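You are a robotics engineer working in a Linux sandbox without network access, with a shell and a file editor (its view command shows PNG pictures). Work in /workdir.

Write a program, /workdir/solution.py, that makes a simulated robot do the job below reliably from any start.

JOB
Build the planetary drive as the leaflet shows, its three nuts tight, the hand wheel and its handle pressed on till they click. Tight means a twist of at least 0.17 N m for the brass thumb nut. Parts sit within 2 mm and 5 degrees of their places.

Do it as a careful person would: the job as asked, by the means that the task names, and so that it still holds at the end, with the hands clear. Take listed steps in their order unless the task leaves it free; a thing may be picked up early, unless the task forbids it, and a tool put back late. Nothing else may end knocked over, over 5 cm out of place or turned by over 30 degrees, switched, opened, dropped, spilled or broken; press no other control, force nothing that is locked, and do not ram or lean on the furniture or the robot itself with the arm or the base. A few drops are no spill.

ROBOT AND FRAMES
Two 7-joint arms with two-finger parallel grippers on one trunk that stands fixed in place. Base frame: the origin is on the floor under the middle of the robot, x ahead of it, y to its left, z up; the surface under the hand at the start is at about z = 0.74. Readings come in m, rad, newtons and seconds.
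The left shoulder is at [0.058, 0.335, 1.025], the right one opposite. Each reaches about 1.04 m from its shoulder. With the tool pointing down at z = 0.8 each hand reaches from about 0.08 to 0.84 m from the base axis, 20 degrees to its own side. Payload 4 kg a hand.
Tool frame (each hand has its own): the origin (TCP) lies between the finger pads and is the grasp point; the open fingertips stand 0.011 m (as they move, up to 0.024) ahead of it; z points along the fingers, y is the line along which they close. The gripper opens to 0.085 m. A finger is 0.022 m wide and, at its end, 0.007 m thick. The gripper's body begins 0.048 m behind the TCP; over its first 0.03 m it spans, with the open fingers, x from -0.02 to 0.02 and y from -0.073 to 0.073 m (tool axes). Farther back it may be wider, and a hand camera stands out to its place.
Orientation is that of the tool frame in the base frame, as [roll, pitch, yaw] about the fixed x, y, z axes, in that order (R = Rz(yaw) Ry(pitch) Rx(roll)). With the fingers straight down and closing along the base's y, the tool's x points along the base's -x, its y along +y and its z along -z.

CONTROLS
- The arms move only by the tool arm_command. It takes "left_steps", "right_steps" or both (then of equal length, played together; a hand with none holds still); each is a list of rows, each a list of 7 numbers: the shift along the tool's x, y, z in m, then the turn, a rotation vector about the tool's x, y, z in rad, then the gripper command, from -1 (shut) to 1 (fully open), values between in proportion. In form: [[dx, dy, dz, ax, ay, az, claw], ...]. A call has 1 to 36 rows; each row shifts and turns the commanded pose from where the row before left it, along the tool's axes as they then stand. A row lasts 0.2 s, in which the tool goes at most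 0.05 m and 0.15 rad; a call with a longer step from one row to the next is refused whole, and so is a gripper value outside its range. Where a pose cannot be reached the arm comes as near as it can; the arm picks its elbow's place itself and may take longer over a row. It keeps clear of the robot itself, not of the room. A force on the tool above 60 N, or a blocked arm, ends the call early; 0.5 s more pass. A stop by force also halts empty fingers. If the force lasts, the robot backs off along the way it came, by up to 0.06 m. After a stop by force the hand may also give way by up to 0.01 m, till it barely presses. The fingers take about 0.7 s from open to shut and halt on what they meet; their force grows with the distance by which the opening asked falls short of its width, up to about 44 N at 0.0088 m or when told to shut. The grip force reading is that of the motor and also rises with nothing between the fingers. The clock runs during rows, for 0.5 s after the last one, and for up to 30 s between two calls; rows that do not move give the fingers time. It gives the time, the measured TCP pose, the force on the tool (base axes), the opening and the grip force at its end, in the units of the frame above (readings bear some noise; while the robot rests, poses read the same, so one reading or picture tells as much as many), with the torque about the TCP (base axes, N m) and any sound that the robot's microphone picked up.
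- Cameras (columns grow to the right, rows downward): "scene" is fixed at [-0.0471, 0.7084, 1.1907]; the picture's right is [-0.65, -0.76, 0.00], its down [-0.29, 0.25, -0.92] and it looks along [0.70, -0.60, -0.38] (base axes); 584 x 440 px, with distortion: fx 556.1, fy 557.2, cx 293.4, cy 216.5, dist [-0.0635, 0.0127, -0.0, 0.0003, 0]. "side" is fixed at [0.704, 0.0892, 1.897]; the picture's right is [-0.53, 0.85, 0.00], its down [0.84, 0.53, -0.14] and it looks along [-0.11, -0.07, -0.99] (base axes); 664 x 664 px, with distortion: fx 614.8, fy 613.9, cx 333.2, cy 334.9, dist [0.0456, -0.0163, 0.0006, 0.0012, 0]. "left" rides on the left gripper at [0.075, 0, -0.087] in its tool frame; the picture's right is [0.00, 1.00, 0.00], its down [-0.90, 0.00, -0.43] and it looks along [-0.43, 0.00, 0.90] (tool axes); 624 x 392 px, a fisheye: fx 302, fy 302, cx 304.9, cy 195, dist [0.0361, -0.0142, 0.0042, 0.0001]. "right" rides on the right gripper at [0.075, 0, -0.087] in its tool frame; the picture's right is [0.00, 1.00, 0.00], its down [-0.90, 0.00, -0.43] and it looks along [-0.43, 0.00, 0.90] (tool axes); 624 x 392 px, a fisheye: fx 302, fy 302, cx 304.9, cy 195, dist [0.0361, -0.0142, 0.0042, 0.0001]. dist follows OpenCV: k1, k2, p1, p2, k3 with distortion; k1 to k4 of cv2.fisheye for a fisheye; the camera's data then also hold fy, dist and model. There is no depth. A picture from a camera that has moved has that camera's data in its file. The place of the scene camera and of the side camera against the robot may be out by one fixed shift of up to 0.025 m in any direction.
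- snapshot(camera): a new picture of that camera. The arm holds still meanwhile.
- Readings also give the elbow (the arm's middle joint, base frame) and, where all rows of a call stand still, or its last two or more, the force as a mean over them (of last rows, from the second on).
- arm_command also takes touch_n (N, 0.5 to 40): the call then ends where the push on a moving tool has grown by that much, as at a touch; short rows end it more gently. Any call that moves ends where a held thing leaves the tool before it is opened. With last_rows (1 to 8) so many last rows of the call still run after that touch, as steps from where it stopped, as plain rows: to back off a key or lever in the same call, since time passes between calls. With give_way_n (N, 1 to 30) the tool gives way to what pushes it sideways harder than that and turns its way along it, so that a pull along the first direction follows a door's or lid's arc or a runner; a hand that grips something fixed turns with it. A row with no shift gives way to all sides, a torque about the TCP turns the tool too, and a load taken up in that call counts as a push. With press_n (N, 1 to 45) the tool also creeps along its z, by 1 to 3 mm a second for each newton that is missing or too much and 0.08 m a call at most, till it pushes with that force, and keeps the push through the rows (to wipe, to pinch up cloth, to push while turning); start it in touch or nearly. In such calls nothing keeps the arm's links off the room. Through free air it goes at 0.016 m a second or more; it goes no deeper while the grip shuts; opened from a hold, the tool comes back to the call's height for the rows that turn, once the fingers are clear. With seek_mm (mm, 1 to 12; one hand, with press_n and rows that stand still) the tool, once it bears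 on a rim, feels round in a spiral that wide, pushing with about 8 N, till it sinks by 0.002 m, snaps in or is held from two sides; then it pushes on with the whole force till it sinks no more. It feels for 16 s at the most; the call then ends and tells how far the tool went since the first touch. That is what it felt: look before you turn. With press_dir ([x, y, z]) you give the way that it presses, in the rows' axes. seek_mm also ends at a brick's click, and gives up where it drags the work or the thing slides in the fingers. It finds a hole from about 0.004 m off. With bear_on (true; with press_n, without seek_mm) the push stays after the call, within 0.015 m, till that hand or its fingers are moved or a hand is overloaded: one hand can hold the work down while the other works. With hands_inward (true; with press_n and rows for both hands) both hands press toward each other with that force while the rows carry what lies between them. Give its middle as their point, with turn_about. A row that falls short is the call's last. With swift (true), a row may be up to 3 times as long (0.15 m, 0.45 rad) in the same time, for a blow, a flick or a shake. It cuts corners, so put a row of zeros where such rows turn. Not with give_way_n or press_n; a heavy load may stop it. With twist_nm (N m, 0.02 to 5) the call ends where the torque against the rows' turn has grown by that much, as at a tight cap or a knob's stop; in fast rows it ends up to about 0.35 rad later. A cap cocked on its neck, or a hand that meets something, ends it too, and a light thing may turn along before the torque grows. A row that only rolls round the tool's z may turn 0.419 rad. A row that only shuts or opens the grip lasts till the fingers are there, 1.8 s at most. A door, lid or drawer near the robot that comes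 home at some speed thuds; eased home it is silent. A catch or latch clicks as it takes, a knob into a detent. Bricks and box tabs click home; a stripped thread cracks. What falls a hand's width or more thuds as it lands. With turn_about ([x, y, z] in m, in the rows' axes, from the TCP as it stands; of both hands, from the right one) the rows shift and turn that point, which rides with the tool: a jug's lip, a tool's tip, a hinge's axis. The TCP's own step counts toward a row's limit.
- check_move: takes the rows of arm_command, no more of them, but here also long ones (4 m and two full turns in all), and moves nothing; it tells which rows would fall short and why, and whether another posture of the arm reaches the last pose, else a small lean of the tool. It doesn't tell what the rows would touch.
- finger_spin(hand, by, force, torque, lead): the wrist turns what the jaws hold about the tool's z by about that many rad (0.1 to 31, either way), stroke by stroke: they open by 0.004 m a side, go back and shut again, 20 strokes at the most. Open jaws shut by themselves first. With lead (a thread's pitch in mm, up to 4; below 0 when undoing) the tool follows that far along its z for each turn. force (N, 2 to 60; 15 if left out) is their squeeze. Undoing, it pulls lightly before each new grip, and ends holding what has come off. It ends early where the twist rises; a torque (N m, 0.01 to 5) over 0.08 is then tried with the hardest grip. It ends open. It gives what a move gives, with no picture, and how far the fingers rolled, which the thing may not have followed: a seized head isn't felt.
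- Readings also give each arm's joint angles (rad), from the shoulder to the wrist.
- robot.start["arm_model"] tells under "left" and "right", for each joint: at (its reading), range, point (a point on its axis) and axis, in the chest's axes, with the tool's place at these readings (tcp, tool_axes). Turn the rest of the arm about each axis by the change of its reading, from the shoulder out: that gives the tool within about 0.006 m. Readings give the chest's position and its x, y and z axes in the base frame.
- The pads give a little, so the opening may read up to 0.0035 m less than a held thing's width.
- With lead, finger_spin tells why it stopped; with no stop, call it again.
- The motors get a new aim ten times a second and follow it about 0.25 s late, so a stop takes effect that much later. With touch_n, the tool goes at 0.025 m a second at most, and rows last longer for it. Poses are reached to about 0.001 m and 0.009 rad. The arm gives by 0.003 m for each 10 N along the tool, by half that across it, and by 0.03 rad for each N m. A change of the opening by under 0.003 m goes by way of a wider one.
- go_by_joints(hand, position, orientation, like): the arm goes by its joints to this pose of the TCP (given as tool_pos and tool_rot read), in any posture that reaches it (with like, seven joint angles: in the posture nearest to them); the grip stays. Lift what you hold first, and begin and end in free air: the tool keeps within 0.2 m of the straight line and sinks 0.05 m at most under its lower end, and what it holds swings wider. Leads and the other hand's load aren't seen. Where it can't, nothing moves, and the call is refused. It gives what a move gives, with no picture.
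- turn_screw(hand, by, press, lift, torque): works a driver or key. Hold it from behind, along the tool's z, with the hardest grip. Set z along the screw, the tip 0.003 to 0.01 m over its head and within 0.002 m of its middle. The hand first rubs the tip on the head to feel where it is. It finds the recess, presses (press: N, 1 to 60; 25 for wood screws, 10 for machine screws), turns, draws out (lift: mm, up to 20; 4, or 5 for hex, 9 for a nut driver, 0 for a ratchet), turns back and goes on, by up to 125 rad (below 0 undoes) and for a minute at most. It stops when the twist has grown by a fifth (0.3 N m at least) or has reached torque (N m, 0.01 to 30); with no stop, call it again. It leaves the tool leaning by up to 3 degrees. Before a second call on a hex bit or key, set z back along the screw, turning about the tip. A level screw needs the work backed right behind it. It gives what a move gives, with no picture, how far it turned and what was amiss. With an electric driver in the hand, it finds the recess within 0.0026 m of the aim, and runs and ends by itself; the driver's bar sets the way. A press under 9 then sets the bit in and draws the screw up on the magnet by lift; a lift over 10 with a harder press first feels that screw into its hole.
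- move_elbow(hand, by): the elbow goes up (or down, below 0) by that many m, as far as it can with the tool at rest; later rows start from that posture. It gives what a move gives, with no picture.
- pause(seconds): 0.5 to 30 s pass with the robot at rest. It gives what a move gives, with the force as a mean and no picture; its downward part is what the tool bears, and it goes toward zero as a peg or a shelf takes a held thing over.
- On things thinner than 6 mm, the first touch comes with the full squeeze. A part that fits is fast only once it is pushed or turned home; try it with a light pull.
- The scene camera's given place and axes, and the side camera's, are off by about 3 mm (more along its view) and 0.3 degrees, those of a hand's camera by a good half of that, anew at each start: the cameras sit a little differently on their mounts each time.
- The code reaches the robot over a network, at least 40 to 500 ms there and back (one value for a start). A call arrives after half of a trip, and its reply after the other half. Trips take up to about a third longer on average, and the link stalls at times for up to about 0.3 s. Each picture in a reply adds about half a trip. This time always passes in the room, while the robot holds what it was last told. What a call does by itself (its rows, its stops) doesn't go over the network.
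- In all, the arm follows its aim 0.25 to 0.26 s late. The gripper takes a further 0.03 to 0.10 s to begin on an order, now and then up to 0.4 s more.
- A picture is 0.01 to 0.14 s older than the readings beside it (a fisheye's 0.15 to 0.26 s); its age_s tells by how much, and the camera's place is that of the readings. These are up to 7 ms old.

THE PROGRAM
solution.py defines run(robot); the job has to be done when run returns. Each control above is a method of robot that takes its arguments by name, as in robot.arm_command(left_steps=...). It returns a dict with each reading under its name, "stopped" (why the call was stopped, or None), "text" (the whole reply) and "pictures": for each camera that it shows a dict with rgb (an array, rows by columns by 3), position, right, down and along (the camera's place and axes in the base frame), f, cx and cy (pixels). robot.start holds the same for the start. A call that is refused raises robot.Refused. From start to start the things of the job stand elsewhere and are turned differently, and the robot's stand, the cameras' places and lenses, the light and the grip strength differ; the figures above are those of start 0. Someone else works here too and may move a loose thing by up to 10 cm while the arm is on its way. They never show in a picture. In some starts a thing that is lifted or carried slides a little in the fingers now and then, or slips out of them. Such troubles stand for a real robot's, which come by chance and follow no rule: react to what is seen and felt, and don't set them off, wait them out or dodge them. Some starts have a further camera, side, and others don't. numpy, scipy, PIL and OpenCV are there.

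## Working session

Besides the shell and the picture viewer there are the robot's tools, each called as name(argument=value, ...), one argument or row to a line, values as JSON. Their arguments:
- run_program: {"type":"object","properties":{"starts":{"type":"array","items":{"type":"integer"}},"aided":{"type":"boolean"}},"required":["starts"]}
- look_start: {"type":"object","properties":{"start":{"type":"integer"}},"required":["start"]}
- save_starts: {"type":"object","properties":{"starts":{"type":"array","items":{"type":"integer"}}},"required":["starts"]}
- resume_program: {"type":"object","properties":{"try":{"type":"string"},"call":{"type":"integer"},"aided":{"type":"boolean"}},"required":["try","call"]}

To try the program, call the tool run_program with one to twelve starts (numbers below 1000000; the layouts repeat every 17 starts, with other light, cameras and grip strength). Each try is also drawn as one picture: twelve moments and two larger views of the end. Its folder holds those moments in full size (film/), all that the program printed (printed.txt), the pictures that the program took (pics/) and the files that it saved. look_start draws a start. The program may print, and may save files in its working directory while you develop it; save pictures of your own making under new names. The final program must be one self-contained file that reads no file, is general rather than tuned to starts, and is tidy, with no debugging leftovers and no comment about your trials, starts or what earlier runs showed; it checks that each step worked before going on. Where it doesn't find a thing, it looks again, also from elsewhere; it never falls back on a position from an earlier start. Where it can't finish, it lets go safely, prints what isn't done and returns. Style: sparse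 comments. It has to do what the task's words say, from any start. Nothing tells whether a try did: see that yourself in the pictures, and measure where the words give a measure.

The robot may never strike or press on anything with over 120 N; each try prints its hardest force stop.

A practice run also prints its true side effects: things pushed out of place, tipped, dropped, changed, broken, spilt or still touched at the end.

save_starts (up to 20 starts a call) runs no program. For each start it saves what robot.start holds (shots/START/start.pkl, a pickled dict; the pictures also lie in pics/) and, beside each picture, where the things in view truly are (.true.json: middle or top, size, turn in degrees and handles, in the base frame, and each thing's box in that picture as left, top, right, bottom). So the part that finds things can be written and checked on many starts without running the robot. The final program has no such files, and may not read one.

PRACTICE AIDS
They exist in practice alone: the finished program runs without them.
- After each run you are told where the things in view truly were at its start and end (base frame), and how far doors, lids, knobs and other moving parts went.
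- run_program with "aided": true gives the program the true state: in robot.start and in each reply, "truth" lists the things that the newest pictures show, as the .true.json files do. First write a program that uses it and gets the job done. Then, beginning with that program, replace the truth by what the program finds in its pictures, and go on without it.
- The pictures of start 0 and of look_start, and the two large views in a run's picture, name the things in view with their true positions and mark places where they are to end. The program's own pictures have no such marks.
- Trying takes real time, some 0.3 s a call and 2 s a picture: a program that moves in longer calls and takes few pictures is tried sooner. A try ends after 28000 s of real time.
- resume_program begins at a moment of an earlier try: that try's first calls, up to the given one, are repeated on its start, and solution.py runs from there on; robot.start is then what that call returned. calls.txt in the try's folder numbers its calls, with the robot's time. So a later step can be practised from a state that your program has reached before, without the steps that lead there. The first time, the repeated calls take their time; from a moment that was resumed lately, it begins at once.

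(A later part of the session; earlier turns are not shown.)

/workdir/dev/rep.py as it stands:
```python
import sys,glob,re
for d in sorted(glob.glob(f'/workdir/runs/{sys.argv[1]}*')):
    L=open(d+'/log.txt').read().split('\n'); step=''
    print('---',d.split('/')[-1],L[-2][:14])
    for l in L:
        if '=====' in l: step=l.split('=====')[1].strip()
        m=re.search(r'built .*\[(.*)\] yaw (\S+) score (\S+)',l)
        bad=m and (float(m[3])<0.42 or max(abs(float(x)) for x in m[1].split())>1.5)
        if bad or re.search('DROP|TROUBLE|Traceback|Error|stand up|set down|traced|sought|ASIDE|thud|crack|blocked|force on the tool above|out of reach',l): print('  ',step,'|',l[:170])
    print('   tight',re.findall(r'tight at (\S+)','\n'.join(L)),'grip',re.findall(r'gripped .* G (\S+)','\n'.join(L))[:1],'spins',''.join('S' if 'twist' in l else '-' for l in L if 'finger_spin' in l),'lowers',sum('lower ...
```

run_program(
  starts=[136,137,138,139,140,141,143,144,145,146,147,148],
)

```text
start 136: the program ran to its end; ended at 1248 s after 689 calls; force stops 0; side effects: none; picture: runs/039_start136/film.png
truly, at the start (base frame, m): ball bearing middle [0.509, -0.032, 0.744], turned 148.0 degrees; ball bearing middle [0.714, -0.407, 0.744], turned -123.0 degrees; pulley carrier middle [0.524, 0.461, 0.758], turned 170.0 degrees; sun carrier middle [0.763, -0.18, 0.761], turned 162.0 degrees; ring gear middle [0.53, 0.215, 0.752], turned -14.0 degrees; planet gear middle [0.553, -0.172, 0.749], turned 59.0 degrees; planet gear middle [0.497, 0.077, 0.749], turned 150.0 degrees; planet gear middle [0.507, -0.287, 0.749], turned 26.0 degrees; ring gear middle [0.726, 0.253, 0.752], turned -69.0 degrees; planet gear middle [0.559, 0.098, 0.749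], turned -92.0 degrees; planet gear middle [0.794, 0.051, 0.749], turned 85.0 degrees; planet gear middle [0.568, -0.364, 0.749], turned -60.0 degrees; sun gear middle [0.636, -0.25, 0.765], turned -54.0 degrees; bearing bridge middle [0.66, 0.44, 0.746], turned 94.0 degrees; brass thumb nut middle [0.93, -0.317, 0.747], turned 84.0 degrees; brass thumb nut middle [0.84, -0.241, 0.747], turned -47.0 degrees
truly, at the end (base frame, m): ball bearing middle [0.665, 0.04, 0.753], turned 144.0 degrees; ball bearing middle [0.665, 0.041, 0.827], turned -121.0 degrees; pulley carrier middle [0.669, 0.047, 0.769], turned 150.0 degrees; sun carrier middle [0.67, 0.047, 0.791], turned 150.0 degrees; ring gear middle [0.674, 0.041, 0.808], turned -90.0 degrees; planet gear middle [0.68, 0.015, 0.779], turned 71.0 degrees; planet gear middle [0.636, 0.041, 0.779], turned 163.0 degrees; planet gear middle [0.636, 0.041, 0.804], turned 74.0 degrees; ring gear middle [0.673, 0.04, 0.783], turned -90.0 degrees; planet gear middle [0.68, 0.067, 0.779], turned -105.0 degrees; planet gear middle [0.681, 0.015, 0.804], turned -134.0 degrees; planet gear middle [0.681, 0.067, 0.804], turned 17.0 degrees; sun gear middle [0.666, 0.041, 0.82], turned 178.0 degrees; bearing bridge middle [0.657, 0.027, 0.827], turned 150.0 degrees; brass thumb nut middle [0.634, -0.013, 0.835], turned 48.0 degrees; brass thumb nut middle [0.634, 0.094, 0.835], turned -35.0 degrees
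planet: the planet does not mesh
planet: the right hand was stopped: stopped in row 8 (right hand): the held thing left the tool; the commanded pose is now the measured one
The drive is built.

start 137: the program ran to its end; ended at 1121 s after 663 calls; force stops 0; side effects: none; picture: runs/039_start137/film.png
truly, at the start (base frame, m): ball bearing middle [0.734, -0.114, 0.744], turned -53.0 degrees; ball bearing middle [0.309, -0.272, 0.744], turned -156.0 degrees; pulley carrier middle [0.513, 0.395, 0.758], turned 99.0 degrees; sun carrier middle [0.714, 0.002, 0.761], turned -137.0 degrees; ring gear middle [0.516, 0.198, 0.752], turned 117.0 degrees; planet gear middle [0.8, -0.314, 0.749], turned -35.0 degrees; planet gear middle [0.797, -0.073, 0.749], turned 168.0 degrees; planet gear middle [0.569, -0.217, 0.749], turned -111.0 degrees; ring gear middle [0.729, 0.186, 0.752], turned -102.0 degrees; planet gear middle [0.48, -0.019, 0.749], turned 116.0 degrees; planet gear middle [0.503, -0.163, 0.749], turned 71.0 degrees; planet gear middle [0.706, -0.393, 0.749], turned 117.0 degrees; sun gear middle [0.679, -0.144, 0.765], turned 158.0 degrees; bearing bridge middle [0.816, 0.367, 0.746], turned -72.0 degrees; brass thumb nut middle [0.375, -0.273, 0.747], turned 55.0 degrees; brass thumb nut middle [0.917, -0.311, 0.747], turned 64.0 degrees
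truly, at the end (base frame, m): ball bearing middle [0.615, -0.01, 0.827], turned -60.0 degrees; ball bearing middle [0.615, -0.01, 0.753], turned -155.0 degrees; pulley carrier middle [0.619, -0.017, 0.769], turned 31.0 degrees; sun carrier middle [0.618, -0.004, 0.791], turned 151.0 degrees; ring gear middle [0.61, -0.018, 0.808], turned 150.0 degrees; planet gear middle [0.585, -0.01, 0.804], turned -45.0 degrees; planet gear middle [0.63, -0.036, 0.804], turned -104.0 degrees; planet gear middle [0.63, 0.016, 0.804], turned -74.0 degrees; ring gear middle [0.623, -0.01, 0.783], turned -90.0 degrees; planet gear middle [0.63, 0.016, 0.779], turned 104.0 degrees; planet gear middle [0.585, -0.011, 0.779], turned 73.0 degrees; planet gear middle [0.63, -0.036, 0.779], turned 134.0 degrees; sun gear middle [0.614, -0.01, 0.82], turned 89.0 degrees; bearing bridge middle [0.63, -0.01, 0.827], turned -90.0 degrees; brass thumb nut middle [0.677, -0.01, 0.835], turned 33.0 degrees; brass thumb nut middle [0.584, -0.064, 0.835], turned 15.0 degrees
planet: the planet does not mesh
The drive is built.

start 138: the program ran to its end; ended at 1260 s after 670 calls; force stops 0; side effects: none; picture: runs/039_start138/film.png
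truly, at the start (base frame, m): ball bearing middle [0.589, -0.197, 0.744], turned 8.0 degrees; ball bearing middle [0.733, -0.198, 0.744], turned -12.0 degrees; pulley carrier middle [0.625, 0.462, 0.758], turned 67.0 degrees; sun carrier middle [0.528, 0.057, 0.761], turned -144.0 degrees; ring gear middle [0.501, 0.265, 0.752], turned 156.0 degrees; planet gear middle [0.645, -0.141, 0.749], turned -173.0 degrees; planet gear middle [0.538, -0.025, 0.749], turned 86.0 degrees; planet gear middle [0.807, -0.026, 0.749], turned 60.0 degrees; ring gear middle [0.735, 0.264, 0.752], turned 74.0 degrees; planet gear middle [0.762, 0.089, 0.749], turned 151.0 degrees; planet gear middle [0.822, 0.085, 0.749], turned -78.0 degrees; planet gear middle [0.633, -0.061, 0.749], turned -55.0 degrees; sun gear middle [0.745, -0.123, 0.765], turned 4.0 degrees; bearing bridge middle [0.768, 0.427, 0.746], turned -93.0 degrees; brass thumb nut middle [0.929, -0.265, 0.747], turned -153.0 degrees; brass thumb nut middle [0.496, -0.097, 0.747], turned 145.0 degrees
truly, at the end (base frame, m): ball bearing middle [0.665, 0.04, 0.827], turned 29.0 degrees; ball bearing middle [0.665, 0.041, 0.753], turned -11.0 degrees; pulley carrier middle [0.669, 0.034, 0.769], turned 31.0 degrees; sun carrier middle [0.658, 0.04, 0.791], turned -90.0 degrees; ring gear middle [0.661, 0.033, 0.783], turned 150.0 degrees; planet gear middle [0.68, 0.066, 0.804], turned -165.0 degrees; planet gear middle [0.68, 0.066, 0.779], turned 76.0 degrees; planet gear middle [0.68, 0.014, 0.804], turned 105.0 degrees; ring gear middle [0.661, 0.048, 0.808], turned 30.0 degrees; planet gear middle [0.68, 0.015, 0.779], turned 77.0 degrees; planet gear middle [0.635, 0.04, 0.804], turned -104.0 degrees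; planet gear middle [0.635, 0.04, 0.779], turned -73.0 degrees; sun gear middle [0.666, 0.04, 0.82], turned 31.0 degrees; bearing bridge middle [0.681, 0.04, 0.827], turned -90.0 degrees; brass thumb nut middle [0.634, -0.013, 0.835], turned -172.0 degrees; brass thumb nut middle [0.727, 0.04, 0.835], turned 101.0 degrees
ring: the ring is not where it was
bearing: the bearing cannot be brought to its place in this grip
The drive is built.

start 139: the program ran to its end; ended at 1237 s after 636 calls; force stops 0; side effects: none; picture: runs/039_start139/film.png
truly, at the start (base frame, m): ball bearing middle [0.488, -0.233, 0.744], turned -73.0 degrees; ball bearing middle [0.691, -0.114, 0.744], turned -151.0 degrees; pulley carrier middle [0.469, 0.441, 0.758], turned -80.0 degrees; sun carrier middle [0.454, -0.147, 0.761], turned 131.0 degrees; ring gear middle [0.471, 0.241, 0.752], turned 171.0 degrees; planet gear middle [0.724, 0.037, 0.749], turned -167.0 degrees; planet gear middle [0.491, 0.02, 0.749], turned -65.0 degrees; planet gear middle [0.375, -0.3, 0.749], turned -173.0 degrees; ring gear middle [0.65, 0.177, 0.752], turned -20.0 degrees; planet gear middle [0.649, -0.294, 0.749], turned 13.0 degrees; planet gear middle [0.467, -0.331, 0.749], turned -174.0 degrees; planet gear middle [0.59, -0.374, 0.749], turned -106.0 degrees; sun gear middle [0.711, -0.188, 0.765], turned -26.0 degrees; bearing bridge middle [0.892, 0.294, 0.746], turned -37.0 degrees; brass thumb nut middle [0.571, -0.319, 0.747], turned 46.0 degrees; brass thumb nut middle [0.706, -0.306, 0.747], turned -36.0 degrees
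truly, at the end (base frame, m): ball bearing middle [0.615, -0.009, 0.753], turned -64.0 degrees; ball bearing middle [0.615, -0.009, 0.827], turned -162.0 degrees; pulley carrier middle [0.607, -0.01, 0.769], turned -84.0 degrees; sun carrier middle [0.619, -0.003, 0.791], turned 149.0 degrees; ring gear middle [0.611, -0.017, 0.783], turned 150.0 degrees; planet gear middle [0.585, -0.013, 0.779], turned -177.0 degrees; planet gear middle [0.627, 0.018, 0.779], turned -119.0 degrees; planet gear middle [0.585, -0.009, 0.804], turned 166.0 degrees; ring gear middle [0.611, -0.002, 0.808], turned 30.0 degrees; planet gear middle [0.63, -0.035, 0.804], turned -46.0 degrees; planet gear middle [0.633, -0.033, 0.779], turned -119.0 degrees; planet gear middle [0.63, 0.017, 0.804], turned -134.0 degrees; sun gear middle [0.615, -0.009, 0.82], turned 28.0 degrees; bearing bridge middle [0.63, -0.009, 0.827], turned -90.0 degrees; brass thumb nut middle [0.584, 0.044, 0.835], turned 71.0 degrees; brass thumb nut middle [0.677, -0.01, 0.835], turned -52.0 degrees
sun carrier: the sun carrier does not mesh
sun carrier: the right hand was stopped: stopped in row 11 (right hand): the held thing left the tool; the commanded pose is now the measured one
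planet: the right hand was stopped: stopped in row 7 (right hand): the held thing left the tool; the commanded pose is now the measured one
The drive is built.

start 140: the program ran to its end; ended at 1310 s after 680 calls; force stops 0; side effects: none; picture: runs/039_start140/film.png
truly, at the start (base frame, m): ball bearing middle [0.362, -0.08, 0.744], turned -177.0 degrees; ball bearing middle [0.411, -0.202, 0.744], turned 69.0 degrees; pulley carrier middle [0.471, 0.373, 0.758], turned 141.0 degrees; sun carrier middle [0.682, -0.037, 0.761], turned 88.0 degrees; ring gear middle [0.463, 0.222, 0.752], turned -42.0 degrees; planet gear middle [0.588, -0.078, 0.749], turned -110.0 degrees; planet gear middle [0.733, 0.14, 0.749], turned -113.0 degrees; planet gear middle [0.606, -0.233, 0.749], turned -71.0 degrees; ring gear middle [0.669, 0.294, 0.752], turned -95.0 degrees; planet gear middle [0.428, 0.06, 0.749], turned 149.0 degrees; planet gear middle [0.6, -0.016, 0.749], turned -72.0 degrees; planet gear middle [0.759, -0.131, 0.749], turned -164.0 degrees; sun gear middle [0.587, -0.172, 0.765], turned 177.0 degrees; bearing bridge middle [0.689, 0.461, 0.746], turned -170.0 degrees; brass thumb nut middle [0.673, -0.149, 0.747], turned -166.0 degrees; brass thumb nut middle [0.474, -0.357, 0.747], turned 169.0 degrees
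truly, at the end (base frame, m): ball bearing middle [0.615, 0.09, 0.753], turned -177.0 degrees; ball bearing middle [0.615, 0.09, 0.827], turned 76.0 degrees; pulley carrier middle [0.619, 0.097, 0.769], turned 151.0 degrees; sun carrier middle [0.619, 0.097, 0.791], turned 150.0 degrees; ring gear middle [0.624, 0.09, 0.808], turned -90.0 degrees; planet gear middle [0.585, 0.09, 0.779], turned -136.0 degrees; planet gear middle [0.63, 0.064, 0.779], turned -165.0 degrees; planet gear middle [0.585, 0.09, 0.804], turned -74.0 degrees; ring gear middle [0.624, 0.09, 0.783], turned -90.0 degrees; planet gear middle [0.63, 0.116, 0.779], turned 43.0 degrees; planet gear middle [0.63, 0.116, 0.804], turned -14.0 degrees; planet gear middle [0.63, 0.064, 0.804], turned -73.0 degrees; sun gear middle [0.615, 0.09, 0.82], turned 177.0 degrees; bearing bridge middle [0.607, 0.076, 0.827], turned 150.0 degrees; brass thumb nut middle [0.584, 0.144, 0.835], turned -127.0 degrees; brass thumb nut middle [0.584, 0.036, 0.835], turned 173.0 degrees
ring: the ring is not where it was
nut: the left hand was stopped: stopped in row 12 (left hand): the held thing left the tool; the commanded pose is now the measured one
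nut: the left hand was stopped: stopped in row 1 (left hand): the held thing left the tool; the commanded pose is now the measured one
The drive is built.

start 141: the program ran to its end; ended at 1079 s after 613 calls; force stops 0; side effects: drive wheel is still touched; picture: runs/039_start141/film.png
truly, at the start (base frame, m): ball bearing middle [0.568, -0.121, 0.744], turned -93.0 degrees; ball bearing middle [0.412, -0.041, 0.744], turned -52.0 degrees; pulley carrier middle [0.407, 0.164, 0.758], turned 31.0 degrees; sun carrier middle [0.423, -0.257, 0.761], turned -152.0 degrees; ring gear middle [0.757, 0.361, 0.752], turned -1.0 degrees; planet gear middle [0.557, 0.158, 0.749], turned 178.0 degrees; planet gear middle [0.499, 0.069, 0.749], turned 104.0 degrees; planet gear middle [0.594, -0.397, 0.749], turned 25.0 degrees; ring gear middle [0.727, 0.162, 0.752], turned 82.0 degrees; planet gear middle [0.736, -0.045, 0.749], turned -28.0 degrees; planet gear middle [0.476, -0.096, 0.749], turned 134.0 degrees; planet gear middle [0.738, -0.166, 0.749], turned -59.0 degrees; sun gear middle [0.59, -0.314, 0.765], turned 14.0 degrees; bearing bridge middle [0.574, 0.34, 0.746], turned 33.0 degrees; brass thumb nut middle [0.792, -0.096, 0.747], turned 75.0 degrees; brass thumb nut middle [0.717, -0.307, 0.747], turned 78.0 degrees
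truly, at the end (base frame, m): ball bearing middle [0.615, -0.009, 0.827], turned -86.0 degrees; ball bearing middle [0.615, -0.01, 0.753], turned -50.0 degrees; pulley carrier middle [0.619, -0.016, 0.769], turned 31.0 degrees; sun carrier middle [0.607, -0.01, 0.791], turned -91.0 degrees; ring gear middle [0.611, -0.003, 0.808], turned 30.0 degrees; planet gear middle [0.585, -0.01, 0.779], turned 135.0 degrees; planet gear middle [0.63, -0.036, 0.779], turned 107.0 degrees; planet gear middle [0.585, -0.01, 0.804], turned -15.0 degrees; ring gear middle [0.611, -0.002, 0.783], turned 30.0 degrees; planet gear middle [0.63, -0.036, 0.804], turned -14.0 degrees; planet gear middle [0.63, 0.016, 0.779], turned 107.0 degrees; planet gear middle [0.63, 0.016, 0.804], turned -46.0 degrees; sun gear middle [0.615, -0.01, 0.82], turned 31.0 degrees; bearing bridge middle [0.608, 0.004, 0.827], turned 30.0 degrees; brass thumb nut middle [0.584, -0.064, 0.835], turned 48.0 degrees; brass thumb nut middle [0.677, -0.01, 0.835], turned 55.0 degrees
bearing: the bearing is not where it was
planet: the right hand was stopped: stopped in row 15 (right hand): the held thing left the tool; the commanded pose is now the measured one
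wheel: the right hand was stopped: out of reach
wheel: the right hand was stopped: out of reach
wheel: no room to set down the wheel
wheel: no room to set down the wheel
wheel: no room to set down the wheel
wheel: no room to set down the wheel
wheel: no room to set down the wheel
wheel: no room to set down the wheel
Stopped: the wheel could not be fitted. Not done: wheel, handle.
withdrawing: no room to set down the wheel
withdrawing: no room to set down the wheel
withdrawing: no room to set down the wheel

start 143: the program ran to its end; ended at 1071 s after 554 calls; force stops 0; side effects: none; picture: runs/039_start143/film.png
truly, at the start (base frame, m): ball bearing middle [0.586, -0.053, 0.744], turned 90.0 degrees; ball bearing middle [0.931, -0.174, 0.744], turned 14.0 degrees; pulley carrier middle [0.614, 0.471, 0.758], turned -165.0 degrees; sun carrier middle [0.482, 0.052, 0.761], turned 18.0 degrees; ring gear middle [0.529, 0.228, 0.752], turned 128.0 degrees; planet gear middle [0.725, 0.121, 0.749], turned 170.0 degrees; planet gear middle [0.673, -0.066, 0.749], turned 172.0 degrees; planet gear middle [0.601, -0.181, 0.749], turned -67.0 degrees; ring gear middle [0.701, 0.292, 0.752], turned -91.0 degrees; planet gear middle [0.532, -0.153, 0.749], turned 7.0 degrees; planet gear middle [0.853, -0.344, 0.749], turned 31.0 degrees; planet gear middle [0.673, -0.004, 0.749], turned 15.0 degrees; sun gear middle [0.549, -0.314, 0.765], turned 66.0 degrees; bearing bridge middle [0.797, 0.449, 0.746], turned 159.0 degrees; brass thumb nut middle [0.72, 0.069, 0.747], turned -115.0 degrees; brass thumb nut middle [0.74, 0.02, 0.747], turned -170.0 degrees
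truly, at the end (base frame, m): ball bearing middle [0.615, 0.09, 0.753], turned 89.0 degrees; ball bearing middle [0.616, 0.09, 0.827], turned -14.0 degrees; pulley carrier middle [0.619, 0.097, 0.769], turned 149.0 degrees; sun carrier middle [0.619, 0.084, 0.791], turned 29.0 degrees; ring gear middle [0.611, 0.083, 0.808], turned 150.0 degrees; planet gear middle [0.63, 0.065, 0.779], turned 136.0 degrees; planet gear middle [0.631, 0.116, 0.804], turned -135.0 degrees; planet gear middle [0.585, 0.09, 0.804], turned -107.0 degrees; ring gear middle [0.624, 0.09, 0.783], turned -90.0 degrees; planet gear middle [0.586, 0.091, 0.779], turned -43.0 degrees; planet gear middle [0.631, 0.064, 0.804], turned 43.0 degrees; planet gear middle [0.631, 0.116, 0.779], turned -15.0 degrees; sun gear middle [0.615, 0.09, 0.82], turned 62.0 degrees; bearing bridge middle [0.608, 0.076, 0.827], turned 150.0 degrees; brass thumb nut middle [0.677, 0.09, 0.835], turned -132.0 degrees; brass thumb nut middle [0.584, 0.144, 0.835], turned 169.0 degrees
The drive is built.

start 144: the program ran to its end; ended at 1407 s after 630 calls; force stops 0; side effects: none; picture: runs/039_start144/film.png
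truly, at the start (base frame, m): ball bearing middle [0.584, -0.332, 0.744], turned 16.0 degrees; ball bearing middle [0.574, -0.069, 0.744], turned -28.0 degrees; pulley carrier middle [0.61, 0.496, 0.758], turned 173.0 degrees; sun carrier middle [0.795, 0.051, 0.761], turned 167.0 degrees; ring gear middle [0.586, 0.323, 0.752], turned 22.0 degrees; planet gear middle [0.764, -0.144, 0.749], turned 136.0 degrees; planet gear middle [0.46, -0.035, 0.749], turned -169.0 degrees; planet gear middle [0.915, -0.234, 0.749], turned 58.0 degrees; ring gear middle [0.771, 0.356, 0.752], turned 73.0 degrees; planet gear middle [0.425, -0.183, 0.749], turned 59.0 degrees; planet gear middle [0.848, 0.235, 0.749], turned -159.0 degrees; planet gear middle [0.771, -0.041, 0.749], turned 120.0 degrees; sun gear middle [0.659, -0.284, 0.765], turned 158.0 degrees; bearing bridge middle [0.84, 0.52, 0.746], turned -172.0 degrees; brass thumb nut middle [0.453, -0.118, 0.747], turned -3.0 degrees; brass thumb nut middle [0.564, 0.07, 0.747], turned 153.0 degrees
truly, at the end (base frame, m): ball bearing middle [0.665, 0.141, 0.753], turned -45.0 degrees; pulley carrier middle [0.669, 0.147, 0.769], turned 150.0 degrees; sun carrier middle [0.668, 0.147, 0.791], turned 152.0 degrees; ring gear middle [0.66, 0.148, 0.783], turned 30.0 degrees; planet gear middle [0.679, 0.167, 0.804], turned -169.0 degrees; planet gear middle [0.68, 0.166, 0.779], turned 104.0 degrees; planet gear middle [0.681, 0.115, 0.804], turned 70.0 degrees; ring gear middle [0.661, 0.148, 0.808], turned 30.0 degrees; planet gear middle [0.635, 0.14, 0.779], turned 44.0 degrees; planet gear middle [0.68, 0.115, 0.779], turned -137.0 degrees; planet gear middle [0.635, 0.14, 0.804], turned 158.0 degrees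; sun gear middle [0.665, 0.141, 0.82], turned -171.0 degrees; bearing bridge middle [0.658, 0.127, 0.827], turned 150.0 degrees; brass thumb nut middle [0.727, 0.14, 0.835], turned -23.0 degrees; brass thumb nut middle [0.634, 0.194, 0.835], turned 131.0 degrees; brass thumb nut middle [0.634, 0.087, 0.835], turned -128.0 degrees
nut: the right hand was stopped: stopped in row 1 (right hand): the held thing left the tool; the commanded pose is now the measured one
The drive is built.

start 145: the program ran to its end; ended at 1108 s after 646 calls; force stops 0; side effects: none; picture: runs/039_start145/film.png
truly, at the start (base frame, m): ball bearing middle [0.769, -0.14, 0.744], turned -74.0 degrees; ball bearing middle [0.604, -0.252, 0.744], turned -77.0 degrees; pulley carrier middle [0.502, 0.489, 0.758], turned -51.0 degrees; sun carrier middle [0.638, -0.061, 0.761], turned -41.0 degrees; ring gear middle [0.419, 0.229, 0.752], turned 32.0 degrees; planet gear middle [0.478, 0.08, 0.749], turned -120.0 degrees; planet gear middle [0.673, -0.382, 0.749], turned -69.0 degrees; planet gear middle [0.573, -0.157, 0.749], turned -18.0 degrees; ring gear middle [0.691, 0.295, 0.752], turned 105.0 degrees; planet gear middle [0.751, -0.079, 0.749], turned 53.0 degrees; planet gear middle [0.76, -0.015, 0.749], turned 103.0 degrees; planet gear middle [0.721, -0.203, 0.749], turned -152.0 degrees; sun gear middle [0.516, -0.014, 0.765], turned -86.0 degrees; bearing bridge middle [0.755, 0.493, 0.746], turned -68.0 degrees; brass thumb nut middle [0.663, -0.167, 0.747], turned 4.0 degrees; brass thumb nut middle [0.422, 0.065, 0.747], turned -10.0 degrees
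truly, at the end (base frame, m): ball bearing middle [0.615, 0.091, 0.827], turned -63.0 degrees; ball bearing middle [0.615, 0.09, 0.753], turned -79.0 degrees; pulley carrier middle [0.607, 0.09, 0.769], turned -90.0 degrees; sun carrier middle [0.607, 0.09, 0.791], turned -89.0 degrees; ring gear middle [0.611, 0.097, 0.783], turned 30.0 degrees; planet gear middle [0.63, 0.116, 0.779], turned -139.0 degrees; planet gear middle [0.585, 0.09, 0.779], turned -45.0 degrees; ring gear middle [0.611, 0.083, 0.808], turned 150.0 degrees; planet gear middle [0.585, 0.09, 0.804], turned 17.0 degrees; planet gear middle [0.63, 0.064, 0.804], turned 167.0 degrees; planet gear middle [0.63, 0.116, 0.804], turned -74.0 degrees; sun gear middle [0.615, 0.09, 0.82], turned -119.0 degrees; bearing bridge middle [0.63, 0.091, 0.827], turned -90.0 degrees; brass thumb nut middle [0.584, 0.037, 0.835], turned 24.0 degrees; brass thumb nut middle [0.677, 0.09, 0.835], turned -34.0 degrees; brass thumb nut middle [0.584, 0.144, 0.835], turned 169.0 degrees
bearing: the right hand was stopped: stopped in row 7 (right hand): the held thing left the tool; the commanded pose is now the measured one
handle: the right hand was stopped: stopped in row 9 (right hand): the held thing left the tool; the commanded pose is now the measured one
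The drive is built.

start 146: the program ran to its end; ended at 1135 s after 652 calls; force stops 0; side effects: none; picture: runs/039_start146/film.png
truly, at the start (base frame, m): ball bearing middle [0.522, -0.008, 0.744], turned 99.0 degrees; ball bearing middle [0.576, -0.297, 0.744], turned 95.0 degrees; pulley carrier middle [0.552, 0.234, 0.758], turned 75.0 degrees; sun carrier middle [0.654, -0.096, 0.761], turned 1.0 degrees; ring gear middle [0.463, 0.407, 0.752], turned -93.0 degrees; planet gear middle [0.467, -0.048, 0.749], turned -79.0 degrees; planet gear middle [0.763, -0.03, 0.749], turned 37.0 degrees; planet gear middle [0.971, -0.217, 0.749], turned -173.0 degrees; ring gear middle [0.73, 0.248, 0.752], turned 153.0 degrees; planet gear middle [0.458, 0.013, 0.749], turned -170.0 degrees; planet gear middle [0.465, 0.146, 0.749], turned 20.0 degrees; planet gear middle [0.534, -0.133, 0.749], turned 62.0 degrees; sun gear middle [0.606, -0.222, 0.765], turned 38.0 degrees; bearing bridge middle [0.722, 0.466, 0.746], turned -3.0 degrees; brass thumb nut middle [0.737, -0.343, 0.747], turned -1.0 degrees; brass thumb nut middle [0.663, -0.181, 0.747], turned 144.0 degrees
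truly, at the end (base frame, m): ball bearing middle [0.615, 0.091, 0.827], turned 103.0 degrees; ball bearing middle [0.615, 0.09, 0.753], turned 106.0 degrees; pulley carrier middle [0.618, 0.083, 0.769], turned 29.0 degrees; sun carrier middle [0.619, 0.084, 0.791], turned 30.0 degrees; ring gear middle [0.624, 0.09, 0.808], turned -90.0 degrees; planet gear middle [0.63, 0.116, 0.779], turned -104.0 degrees; planet gear middle [0.585, 0.09, 0.804], turned -15.0 degrees; planet gear middle [0.63, 0.064, 0.804], turned -163.0 degrees; ring gear middle [0.61, 0.083, 0.783], turned 150.0 degrees; planet gear middle [0.63, 0.064, 0.779], turned 135.0 degrees; planet gear middle [0.585, 0.09, 0.779], turned 15.0 degrees; planet gear middle [0.63, 0.116, 0.804], turned 76.0 degrees; sun gear middle [0.615, 0.091, 0.82], turned 60.0 degrees; bearing bridge middle [0.607, 0.104, 0.827], turned 30.0 degrees; brass thumb nut middle [0.584, 0.037, 0.835], turned -89.0 degrees; brass thumb nut middle [0.677, 0.09, 0.835], turned 128.0 degrees
bridge: the left hand was stopped: stopped in row 8 (left hand): the held thing left the tool; the commanded pose is now the measured one
nut: the right hand was stopped: stopped in row 8 (right hand): the held thing left the tool; the commanded pose is now the measured one
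The drive is built.

start 147: the program ran to its end; ended at 1058 s after 561 calls; force stops 0; side effects: none; picture: runs/039_start147/film.png
truly, at the start (base frame, m): ball bearing middle [0.616, -0.226, 0.744], turned 104.0 degrees; ball bearing middle [0.567, 0.016, 0.744], turned -140.0 degrees; pulley carrier middle [0.422, 0.418, 0.758], turned 163.0 degrees; sun carrier middle [0.77, -0.294, 0.761], turned -103.0 degrees; ring gear middle [0.397, 0.12, 0.752], turned 20.0 degrees; planet gear middle [0.545, -0.162, 0.749], turned 176.0 degrees; planet gear middle [0.605, -0.372, 0.749], turned -54.0 degrees; planet gear middle [0.53, -0.256, 0.749], turned 164.0 degrees; ring gear middle [0.678, 0.29, 0.752], turned 161.0 degrees; planet gear middle [0.74, 0.078, 0.749], turned 60.0 degrees; planet gear middle [0.457, -0.22, 0.749], turned -76.0 degrees; planet gear middle [0.425, -0.016, 0.749], turned -86.0 degrees; sun gear middle [0.723, -0.169, 0.765], turned -115.0 degrees; bearing bridge middle [0.582, 0.489, 0.746], turned 175.0 degrees; brass thumb nut middle [0.521, -0.035, 0.747], turned 175.0 degrees; brass thumb nut middle [0.787, -0.207, 0.747], turned 45.0 degrees
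truly, at the end (base frame, m): ball bearing middle [0.615, 0.09, 0.753], turned 105.0 degrees; ball bearing middle [0.615, 0.09, 0.827], turned -141.0 degrees; pulley carrier middle [0.618, 0.097, 0.769], turned 151.0 degrees; sun carrier middle [0.608, 0.091, 0.791], turned -90.0 degrees; ring gear middle [0.611, 0.097, 0.808], turned 30.0 degrees; planet gear middle [0.585, 0.09, 0.779], turned 135.0 degrees; planet gear middle [0.585, 0.09, 0.804], turned -44.0 degrees; planet gear middle [0.63, 0.117, 0.804], turned -166.0 degrees; ring gear middle [0.611, 0.083, 0.783], turned 150.0 degrees; planet gear middle [0.63, 0.065, 0.804], turned 75.0 degrees; planet gear middle [0.63, 0.065, 0.779], turned -136.0 degrees; planet gear middle [0.63, 0.117, 0.779], turned -107.0 degrees; sun gear middle [0.615, 0.09, 0.82], turned -120.0 degrees; bearing bridge middle [0.607, 0.076, 0.827], turned 150.0 degrees; brass thumb nut middle [0.677, 0.09, 0.835], turned 157.0 degrees; brass thumb nut middle [0.584, 0.037, 0.835], turned 25.0 degrees
wheel: the wheel is not where it was
The drive is built.

start 148: the program ran to its end; ended at 1079 s after 641 calls; force stops 0; side effects: none; picture: runs/039_start148/film.png
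truly, at the start (base frame, m): ball bearing middle [0.794, -0.361, 0.744], turned -141.0 degrees; ball bearing middle [0.615, -0.208, 0.744], turned 67.0 degrees; pulley carrier middle [0.387, 0.431, 0.758], turned 154.0 degrees; sun carrier middle [0.623, -0.074, 0.761], turned 93.0 degrees; ring gear middle [0.535, 0.225, 0.752], turned 86.0 degrees; planet gear middle [0.781, -0.113, 0.749], turned 128.0 degrees; planet gear middle [0.391, -0.117, 0.749], turned 3.0 degrees; planet gear middle [0.463, 0.02, 0.749], turned -157.0 degrees; ring gear middle [0.724, 0.232, 0.752], turned 55.0 degrees; planet gear middle [0.756, 0.062, 0.749], turned -24.0 degrees; planet gear middle [0.463, 0.105, 0.749], turned -93.0 degrees; planet gear middle [0.77, -0.26, 0.749], turned -176.0 degrees; sun gear middle [0.538, -0.131, 0.765], turned -142.0 degrees; bearing bridge middle [0.617, 0.431, 0.746], turned -2.0 degrees; brass thumb nut middle [0.559, -0.22, 0.747], turned -19.0 degrees; brass thumb nut middle [0.529, -0.023, 0.747], turned -122.0 degrees
truly, at the end (base frame, m): ball bearing middle [0.615, 0.04, 0.827], turned -148.0 degrees; ball bearing middle [0.615, 0.04, 0.753], turned 53.0 degrees; pulley carrier middle [0.619, 0.047, 0.769], turned 151.0 degrees; sun carrier middle [0.619, 0.047, 0.791], turned 151.0 degrees; ring gear middle [0.611, 0.048, 0.808], turned 30.0 degrees; planet gear middle [0.585, 0.04, 0.804], turned -134.0 degrees; planet gear middle [0.63, 0.067, 0.779], turned -16.0 degrees; planet gear middle [0.585, 0.04, 0.779], turned -165.0 degrees; ring gear middle [0.611, 0.048, 0.783], turned 30.0 degrees; planet gear middle [0.63, 0.015, 0.804], turned 16.0 degrees; planet gear middle [0.631, 0.015, 0.779], turned -136.0 degrees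; planet gear middle [0.63, 0.067, 0.804], turned -135.0 degrees; sun gear middle [0.615, 0.04, 0.82], turned -150.0 degrees; bearing bridge middle [0.607, 0.053, 0.827], turned 30.0 degrees; brass thumb nut middle [0.677, 0.04, 0.835], turned 14.0 degrees; brass thumb nut middle [0.584, 0.094, 0.835], turned -140.0 degrees
nut: the right hand was stopped: stopped in row 10 (right hand): the held thing left the tool; the commanded pose is now the measured one
The drive is built.
```

```bash
cd /workdir; cp -r src bak/src_039; python dev/rep.py 039 | grep -v "set down at\|TROUBLE the .* hand was stopped: stopped in\|traced.*tilt [01]$" | cut -c1-150 | grep -v "TROUBLE no room" | head -70; python dev/wheelend.py 039 | cut -c1-100
```

```text
--- 039_start136 [687 1240s]   
   5 planet | [152 228s] TROUBLE the planet does not mesh
   13 bearing | [370 559s]   built bearing [-0.06  0.04  1.93] yaw 0.0 score 0.73
   tight ['0.42', '0.40', '0.42'] grip ['39.0'] spins SSSSSS lowers 24
--- 039_start137 [662 1117s]   
   4 planet | [143 204s] TROUBLE the planet does not mesh
   tight ['-0.11', '-0.20', '-0.18'] grip ['27.0'] spins SSS-SS lowers 26
--- 039_start138 [668 1253s]   
   7 ring | [155 242s] TROUBLE the ring is not where it was
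   13 bearing | [327 508s] TROUBLE the bearing cannot be brought to its place in this grip
   tight ['0.45', '0.39', '0.40'] grip ['33.5'] spins SSSSSS lowers 19
--- 039_start139 [633 1230s]   
   6 sun carrier | [161 266s] TROUBLE the sun carrier does not mesh
   12 bridge | [345 569s]   ASIDE after [0. 0. 0.]
   13 bearing | [374 611s]   built bearing [0.29 0.29 1.55] yaw 0.0 score 0.81
   tight ['0.07', '0.00', '0.10'] grip ['39.7'] spins SSSSSS lowers 26
--- 039_start140 [679 1305s]   
   2 ring | [75 142s] TROUBLE the ring is not where it was
   14 nut | [372 609s]   traced nut score 0.61 at [489.7 -86.6 754.6] tilt 179
   14 nut | [378 609s] stand up nut right [490. -87. 755.] tilt 179 wound 4.2 lean 42 width 24
   14 nut | [406 666s]   traced nut score 0.56 at [449.9  83.  752.2] tilt 89
   14 nut | [408 666s] stand up nut right [450.  83. 752.] tilt 89 wound 4.4 lean 12 width 24
   tight ['0.22', '0.20', '0.15'] grip ['38.1'] spins SSSSSS lowers 19
--- 039_start141 [613 1071s]   
   0 bearing | [38 71s] TROUBLE the bearing is not where it was
   8 planet | [211 336s]   built planet [ 0.31 -1.34 -0.85] yaw 1.4 score 0.23
   17 wheel | [567 1070s]    ! arm_command ['right hand out of reach, approached as far as the arm can: row 14 (row 14: joint 1 at its end (1 is at th
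   17 wheel | [567 1070s] TROUBLE the right hand was stopped: out of reach
   17 wheel | [568 1071s]    ! arm_command ['right hand out of reach, approached as far as the arm can: row 1 (row 1: joint 1 at its end (1 is at the 
   17 wheel | [568 1071s] TROUBLE the right hand was stopped: out of reach
   17 wheel | [598 1071s] Traceback (most recent call last):
   tight ['0.45', '0.45', '0.40'] grip ['43.8'] spins SSSSSS lowers 18
--- 039_start143 [552 1065s]   
   tight ['0.46', '0.45', '0.42'] grip ['41.2'] spins SSSSSS lowers 24
--- 039_start144 [629 1402s]   
   16 nut | [470 1030s]   traced nut score 0.63 at [ 662.3 -231.4  755.1] tilt 178
   16 nut | [473 1030s] stand up nut right [ 662. -231.  755.] tilt 178 wound 4.6 lean 54 width 24
   16 nut | [500 1091s]   traced nut score 0.60 at [495.4 136.4 752.2] tilt 89
   16 nut | [502 1091s] stand up nut right [495. 136. 752.] tilt 89 wound 1.3 lean 36 width 24
   tight ['0.46', '0.29', '0.47'] grip ['30.4'] spins SSS-SS lowers 20
--- 039_start145 [645 1104s]   
   18 handle | [602 1036s]   traced handle score 0.37 at [ 742.2 -216.1  748. ] tilt 84
   18 handle | [603 1036s] stand up handle right [ 742. -216.  748.] tilt 84 wound 2.1 lean 6 width 19
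   18 handle | [645 1104s]   built handle [1.53 0.14 0.92] yaw 0.0 score 0.52
   tight ['0.38', '0.34', '0.32'] grip ['36.3'] spins SSSSSS lowers 20
--- 039_start146 [651 1131s]   
   16 nut | [485 832s]   traced nut score 0.60 at [ 653.8 -273.1  754.7] tilt 179
   16 nut | [487 832s] stand up nut right [ 654. -273.  755.] tilt 179 wound 4.3 lean 42 width 24
   16 nut | [515 879s]   traced nut score 0.56 at [471.8 106.1 752.2] tilt 89
   16 nut | [520 879s] stand up nut right [472. 106. 752.] tilt 89 wound 4.5 lean 12 width 24
   tight ['0.36', '0.34', '0.36'] grip ['24.4'] spins S-SSSS lowers 20
--- 039_start147 [560 1053s]   
   17 wheel | [505 949s] TROUBLE the wheel is not where it was
   tight ['0.10', '0.12', '0.10'] grip ['25.0'] spins S-SSS- lowers 19
--- 039_start148 [639 1074s]   
   14 nut | [328 448s]   traced nut score 0.59 at [564.7 -79.3 755.1] tilt 179
   14 nut | [330 448s] stand up nut right [565. -79. 755.] tilt 179 wound 4.4 lean 42 width 24
   14 nut | [357 493s]   traced nut score 0.53 at [450.6  43.8 753.1] tilt 89
   14 nut | [359 493s] stand up nut right [451.  44. 753.] tilt 89 wound 4.4 lean 18 width 24
   tight ['0.33', '0.15', '0.26'] grip ['24.0'] spins S-S-SS lowers 19
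039_start136 before -0.1 after -0.4 (0.52) by handle -1.4 r 17.7 (0.64) centre [0.9 0.4] over ['0.27
039_start137 before 0.4 after -1.0 (0.53) by handle -0.9 r 17.9 (0.60) centre [-0.6 -0.4] over ['-1.
039_start138 before -0.3 after -0.1 (0.59) by handle 0.3 r 18.1 (0.52) centre [ 0.9 -0.1] over ['0.1
039_start139 before -0.1 after -0.9 (0.51) by handle -1.4 r 18.0 (0.50) centre [ 0.2 -0. ] over ['-0
039_start140 before 0.1 after -0.7 (0.51) by handle -0.2 r 17.9 (0.47) centre [-0.1  0.2] over ['-0.
039_start143 before -0.2 after -1.1 (0.55) by handle -1.4 r 18.1 (0.61) centre [ 0.8 -0.3] over ['0.
039_start144 before -0.2 after -0.1 (0.45) by handle 0.3 r 17.9 (0.47) centre [0.6 0. ] over ['0.19'
039_start145 before 0.1 after 4.0 (0.37) by handle 2.8 r 18.0 (0.49) centre [0.3 0.6] over ['0.35', 
039_start146 before 0.4 after 1.5 (0.45) by handle 0.5 r 17.8 (0.57) centre [0.6 0.3] over ['0.19', 
039_start147 before 0.4 after 0.9 (0.41) by handle 0.8 r 18.1 (0.53) centre [0.  0.2] over ['0.57', 
039_start148 before 0.6 after 0.8 (0.39) by handle -0.4 r 17.9 (0.46) centre [-0.  -0.1] over ['-0.1
```

```bash
cd /workdir; awk '/===== 17 wheel/,0' runs/039_start141/log.txt | cut -c1-330 | head -30
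```

```text
[558 1051s] ===== 17 wheel
[558 1051s] direct [2.1]
[558 1051s] pick wheel right [ 496. -403.  740.] yaw -4.06 lean 0
[561 1059s]    (look 93 right) [ 2.3 -0.9  2.2  1.9  0.9  0.9 -1.5]
[561 1059s]   seen wheel [0.3 0.  0. ] score 0.62 colour 1.00
[565 1065s]   gripped 53.8 err [-0.2  0.1 -0. ] F [ 0.4 -0.4 -0.3] G 43.1
[567 1070s]    ! arm_command ['right hand out of reach, approached as far as the arm can: row 14 (row 14: joint 1 at its end (1 is at the shoulder); short by 0.019 m and 0.035 rad)']
[567 1070s] TROUBLE the right hand was stopped: out of reach
[568 1071s]    ! arm_command ['right hand out of reach, approached as far as the arm can: row 1 (row 1: joint 1 at its end (1 is at the shoulder); short by 0.011 m and 0.0 rad)']
[568 1071s] TROUBLE the right hand was stopped: out of reach
[569 1071s]    ! check_move ['right hand would fall short: row 2 (row 2: joint 1 at its end (1 is at the shoulder); short by 0.075 m and 0.157 rad; another posture of the arm reaches the last pose)']
[570 1071s]    ! check_move ['right hand would fall short: row 2 (row 2: joint 1 at its end (1 is at the shoulder); short by 0.075 m and 0.157 rad; another posture of the arm reaches the last pose)']
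[571 1071s]    ! check_move ['right hand would fall short: row 2 (row 2: joint 1 at its end (1 is at the shoulder); short by 0.075 m and 0.157 rad; another posture of the arm reaches the last pose)']
[572 1071s]    ! check_move ['right hand would fall short: row 2 (row 2: joint 1 at its end (1 is at the shoulder); short by 0.075 m and 0.157 rad; another posture of the arm reaches the last pose)']
[573 1071s]    ! check_move ['right hand would fall short: row 2 (row 2: joint 1 at its end (1 is at the shoulder); short by 0.075 m and 0.157 rad; another posture of the arm reaches the last pose)']
[573 1071s] TROUBLE no room to set down the wheel
[574 1071s]    ! check_move ['right hand would fall short: row 2 (row 2: joint 1 at its end (1 is at the shoulder); short by 0.075 m and 0.157 rad; another posture of the arm reaches the last pose)']
[575 1071s]    ! check_move ['right hand would fall short: row 2 (row 2: joint 1 at its end (1 is at the shoulder); short by 0.075 m and 0.157 rad; another posture of the arm reaches the last pose)']
[576 1071s]    ! check_move ['right hand would fall short: row 2 (row 2: joint 1 at its end (1 is at the shoulder); short by 0.075 m and 0.157 rad; another posture of the arm reaches the last pose)']
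[577 1071s]    ! check_move ['right hand would fall short: row 2 (row 2: joint 1 at its end (1 is at the shoulder); short by 0.075 m and 0.157 rad; another posture of the arm reaches the last pose)']
[578 1071s]    ! check_move ['right hand would fall short: row 2 (row 2: joint 1 at its end (1 is at the shoulder); short by 0.075 m and 0.157 rad; another posture of the arm reaches the last pose)']
[578 1071s] TROUBLE no room to set down the wheel
[579 1071s]    ! check_move ['right hand would fall short: row 2 (row 2: joint 1 at its end (1 is at the shoulder); short by 0.075 m and 0.157 rad; another posture of the arm reaches the last pose)']
[580 1071s]    ! check_move ['right hand would fall short: row 2 (row 2: joint 1 at its end (1 is at the shoulder); short by 0.075 m and 0.157 rad; another posture of the arm reaches the last pose)']
[581 1071s]    ! check_move ['right hand would fall short: row 2 (row 2: joint 1 at its end (1 is at the shoulder); short by 0.075 m and 0.157 rad; another posture of the arm reaches the last pose)']
[582 1071s]    ! check_move ['right hand would fall short: row 2 (row 2: joint 1 at its end (1 is at the shoulder); short by 0.075 m and 0.157 rad; another posture of the arm reaches the last pose)']
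[583 1071s]    ! check_move ['right hand would fall short: row 2 (row 2: joint 1 at its end (1 is at the shoulder); short by 0.075 m and 0.157 rad; another posture of the arm reaches the last pose)']
[583 1071s] TROUBLE no room to set down the wheel
[584 1071s]    ! check_move ['right hand would fall short: row 2 (row 2: joint 1 at its end (1 is at the shoulder); short by 0.075 m and 0.157 rad; another posture of the arm reaches the last pose)']
[585 1071s]    ! check_move ['right hand would fall short: row 2 (row 2: joint 1 at its end (1 is at the shoulder); short by 0.075 m and 0.157 rad; another posture of the arm reaches the last pose)']
```

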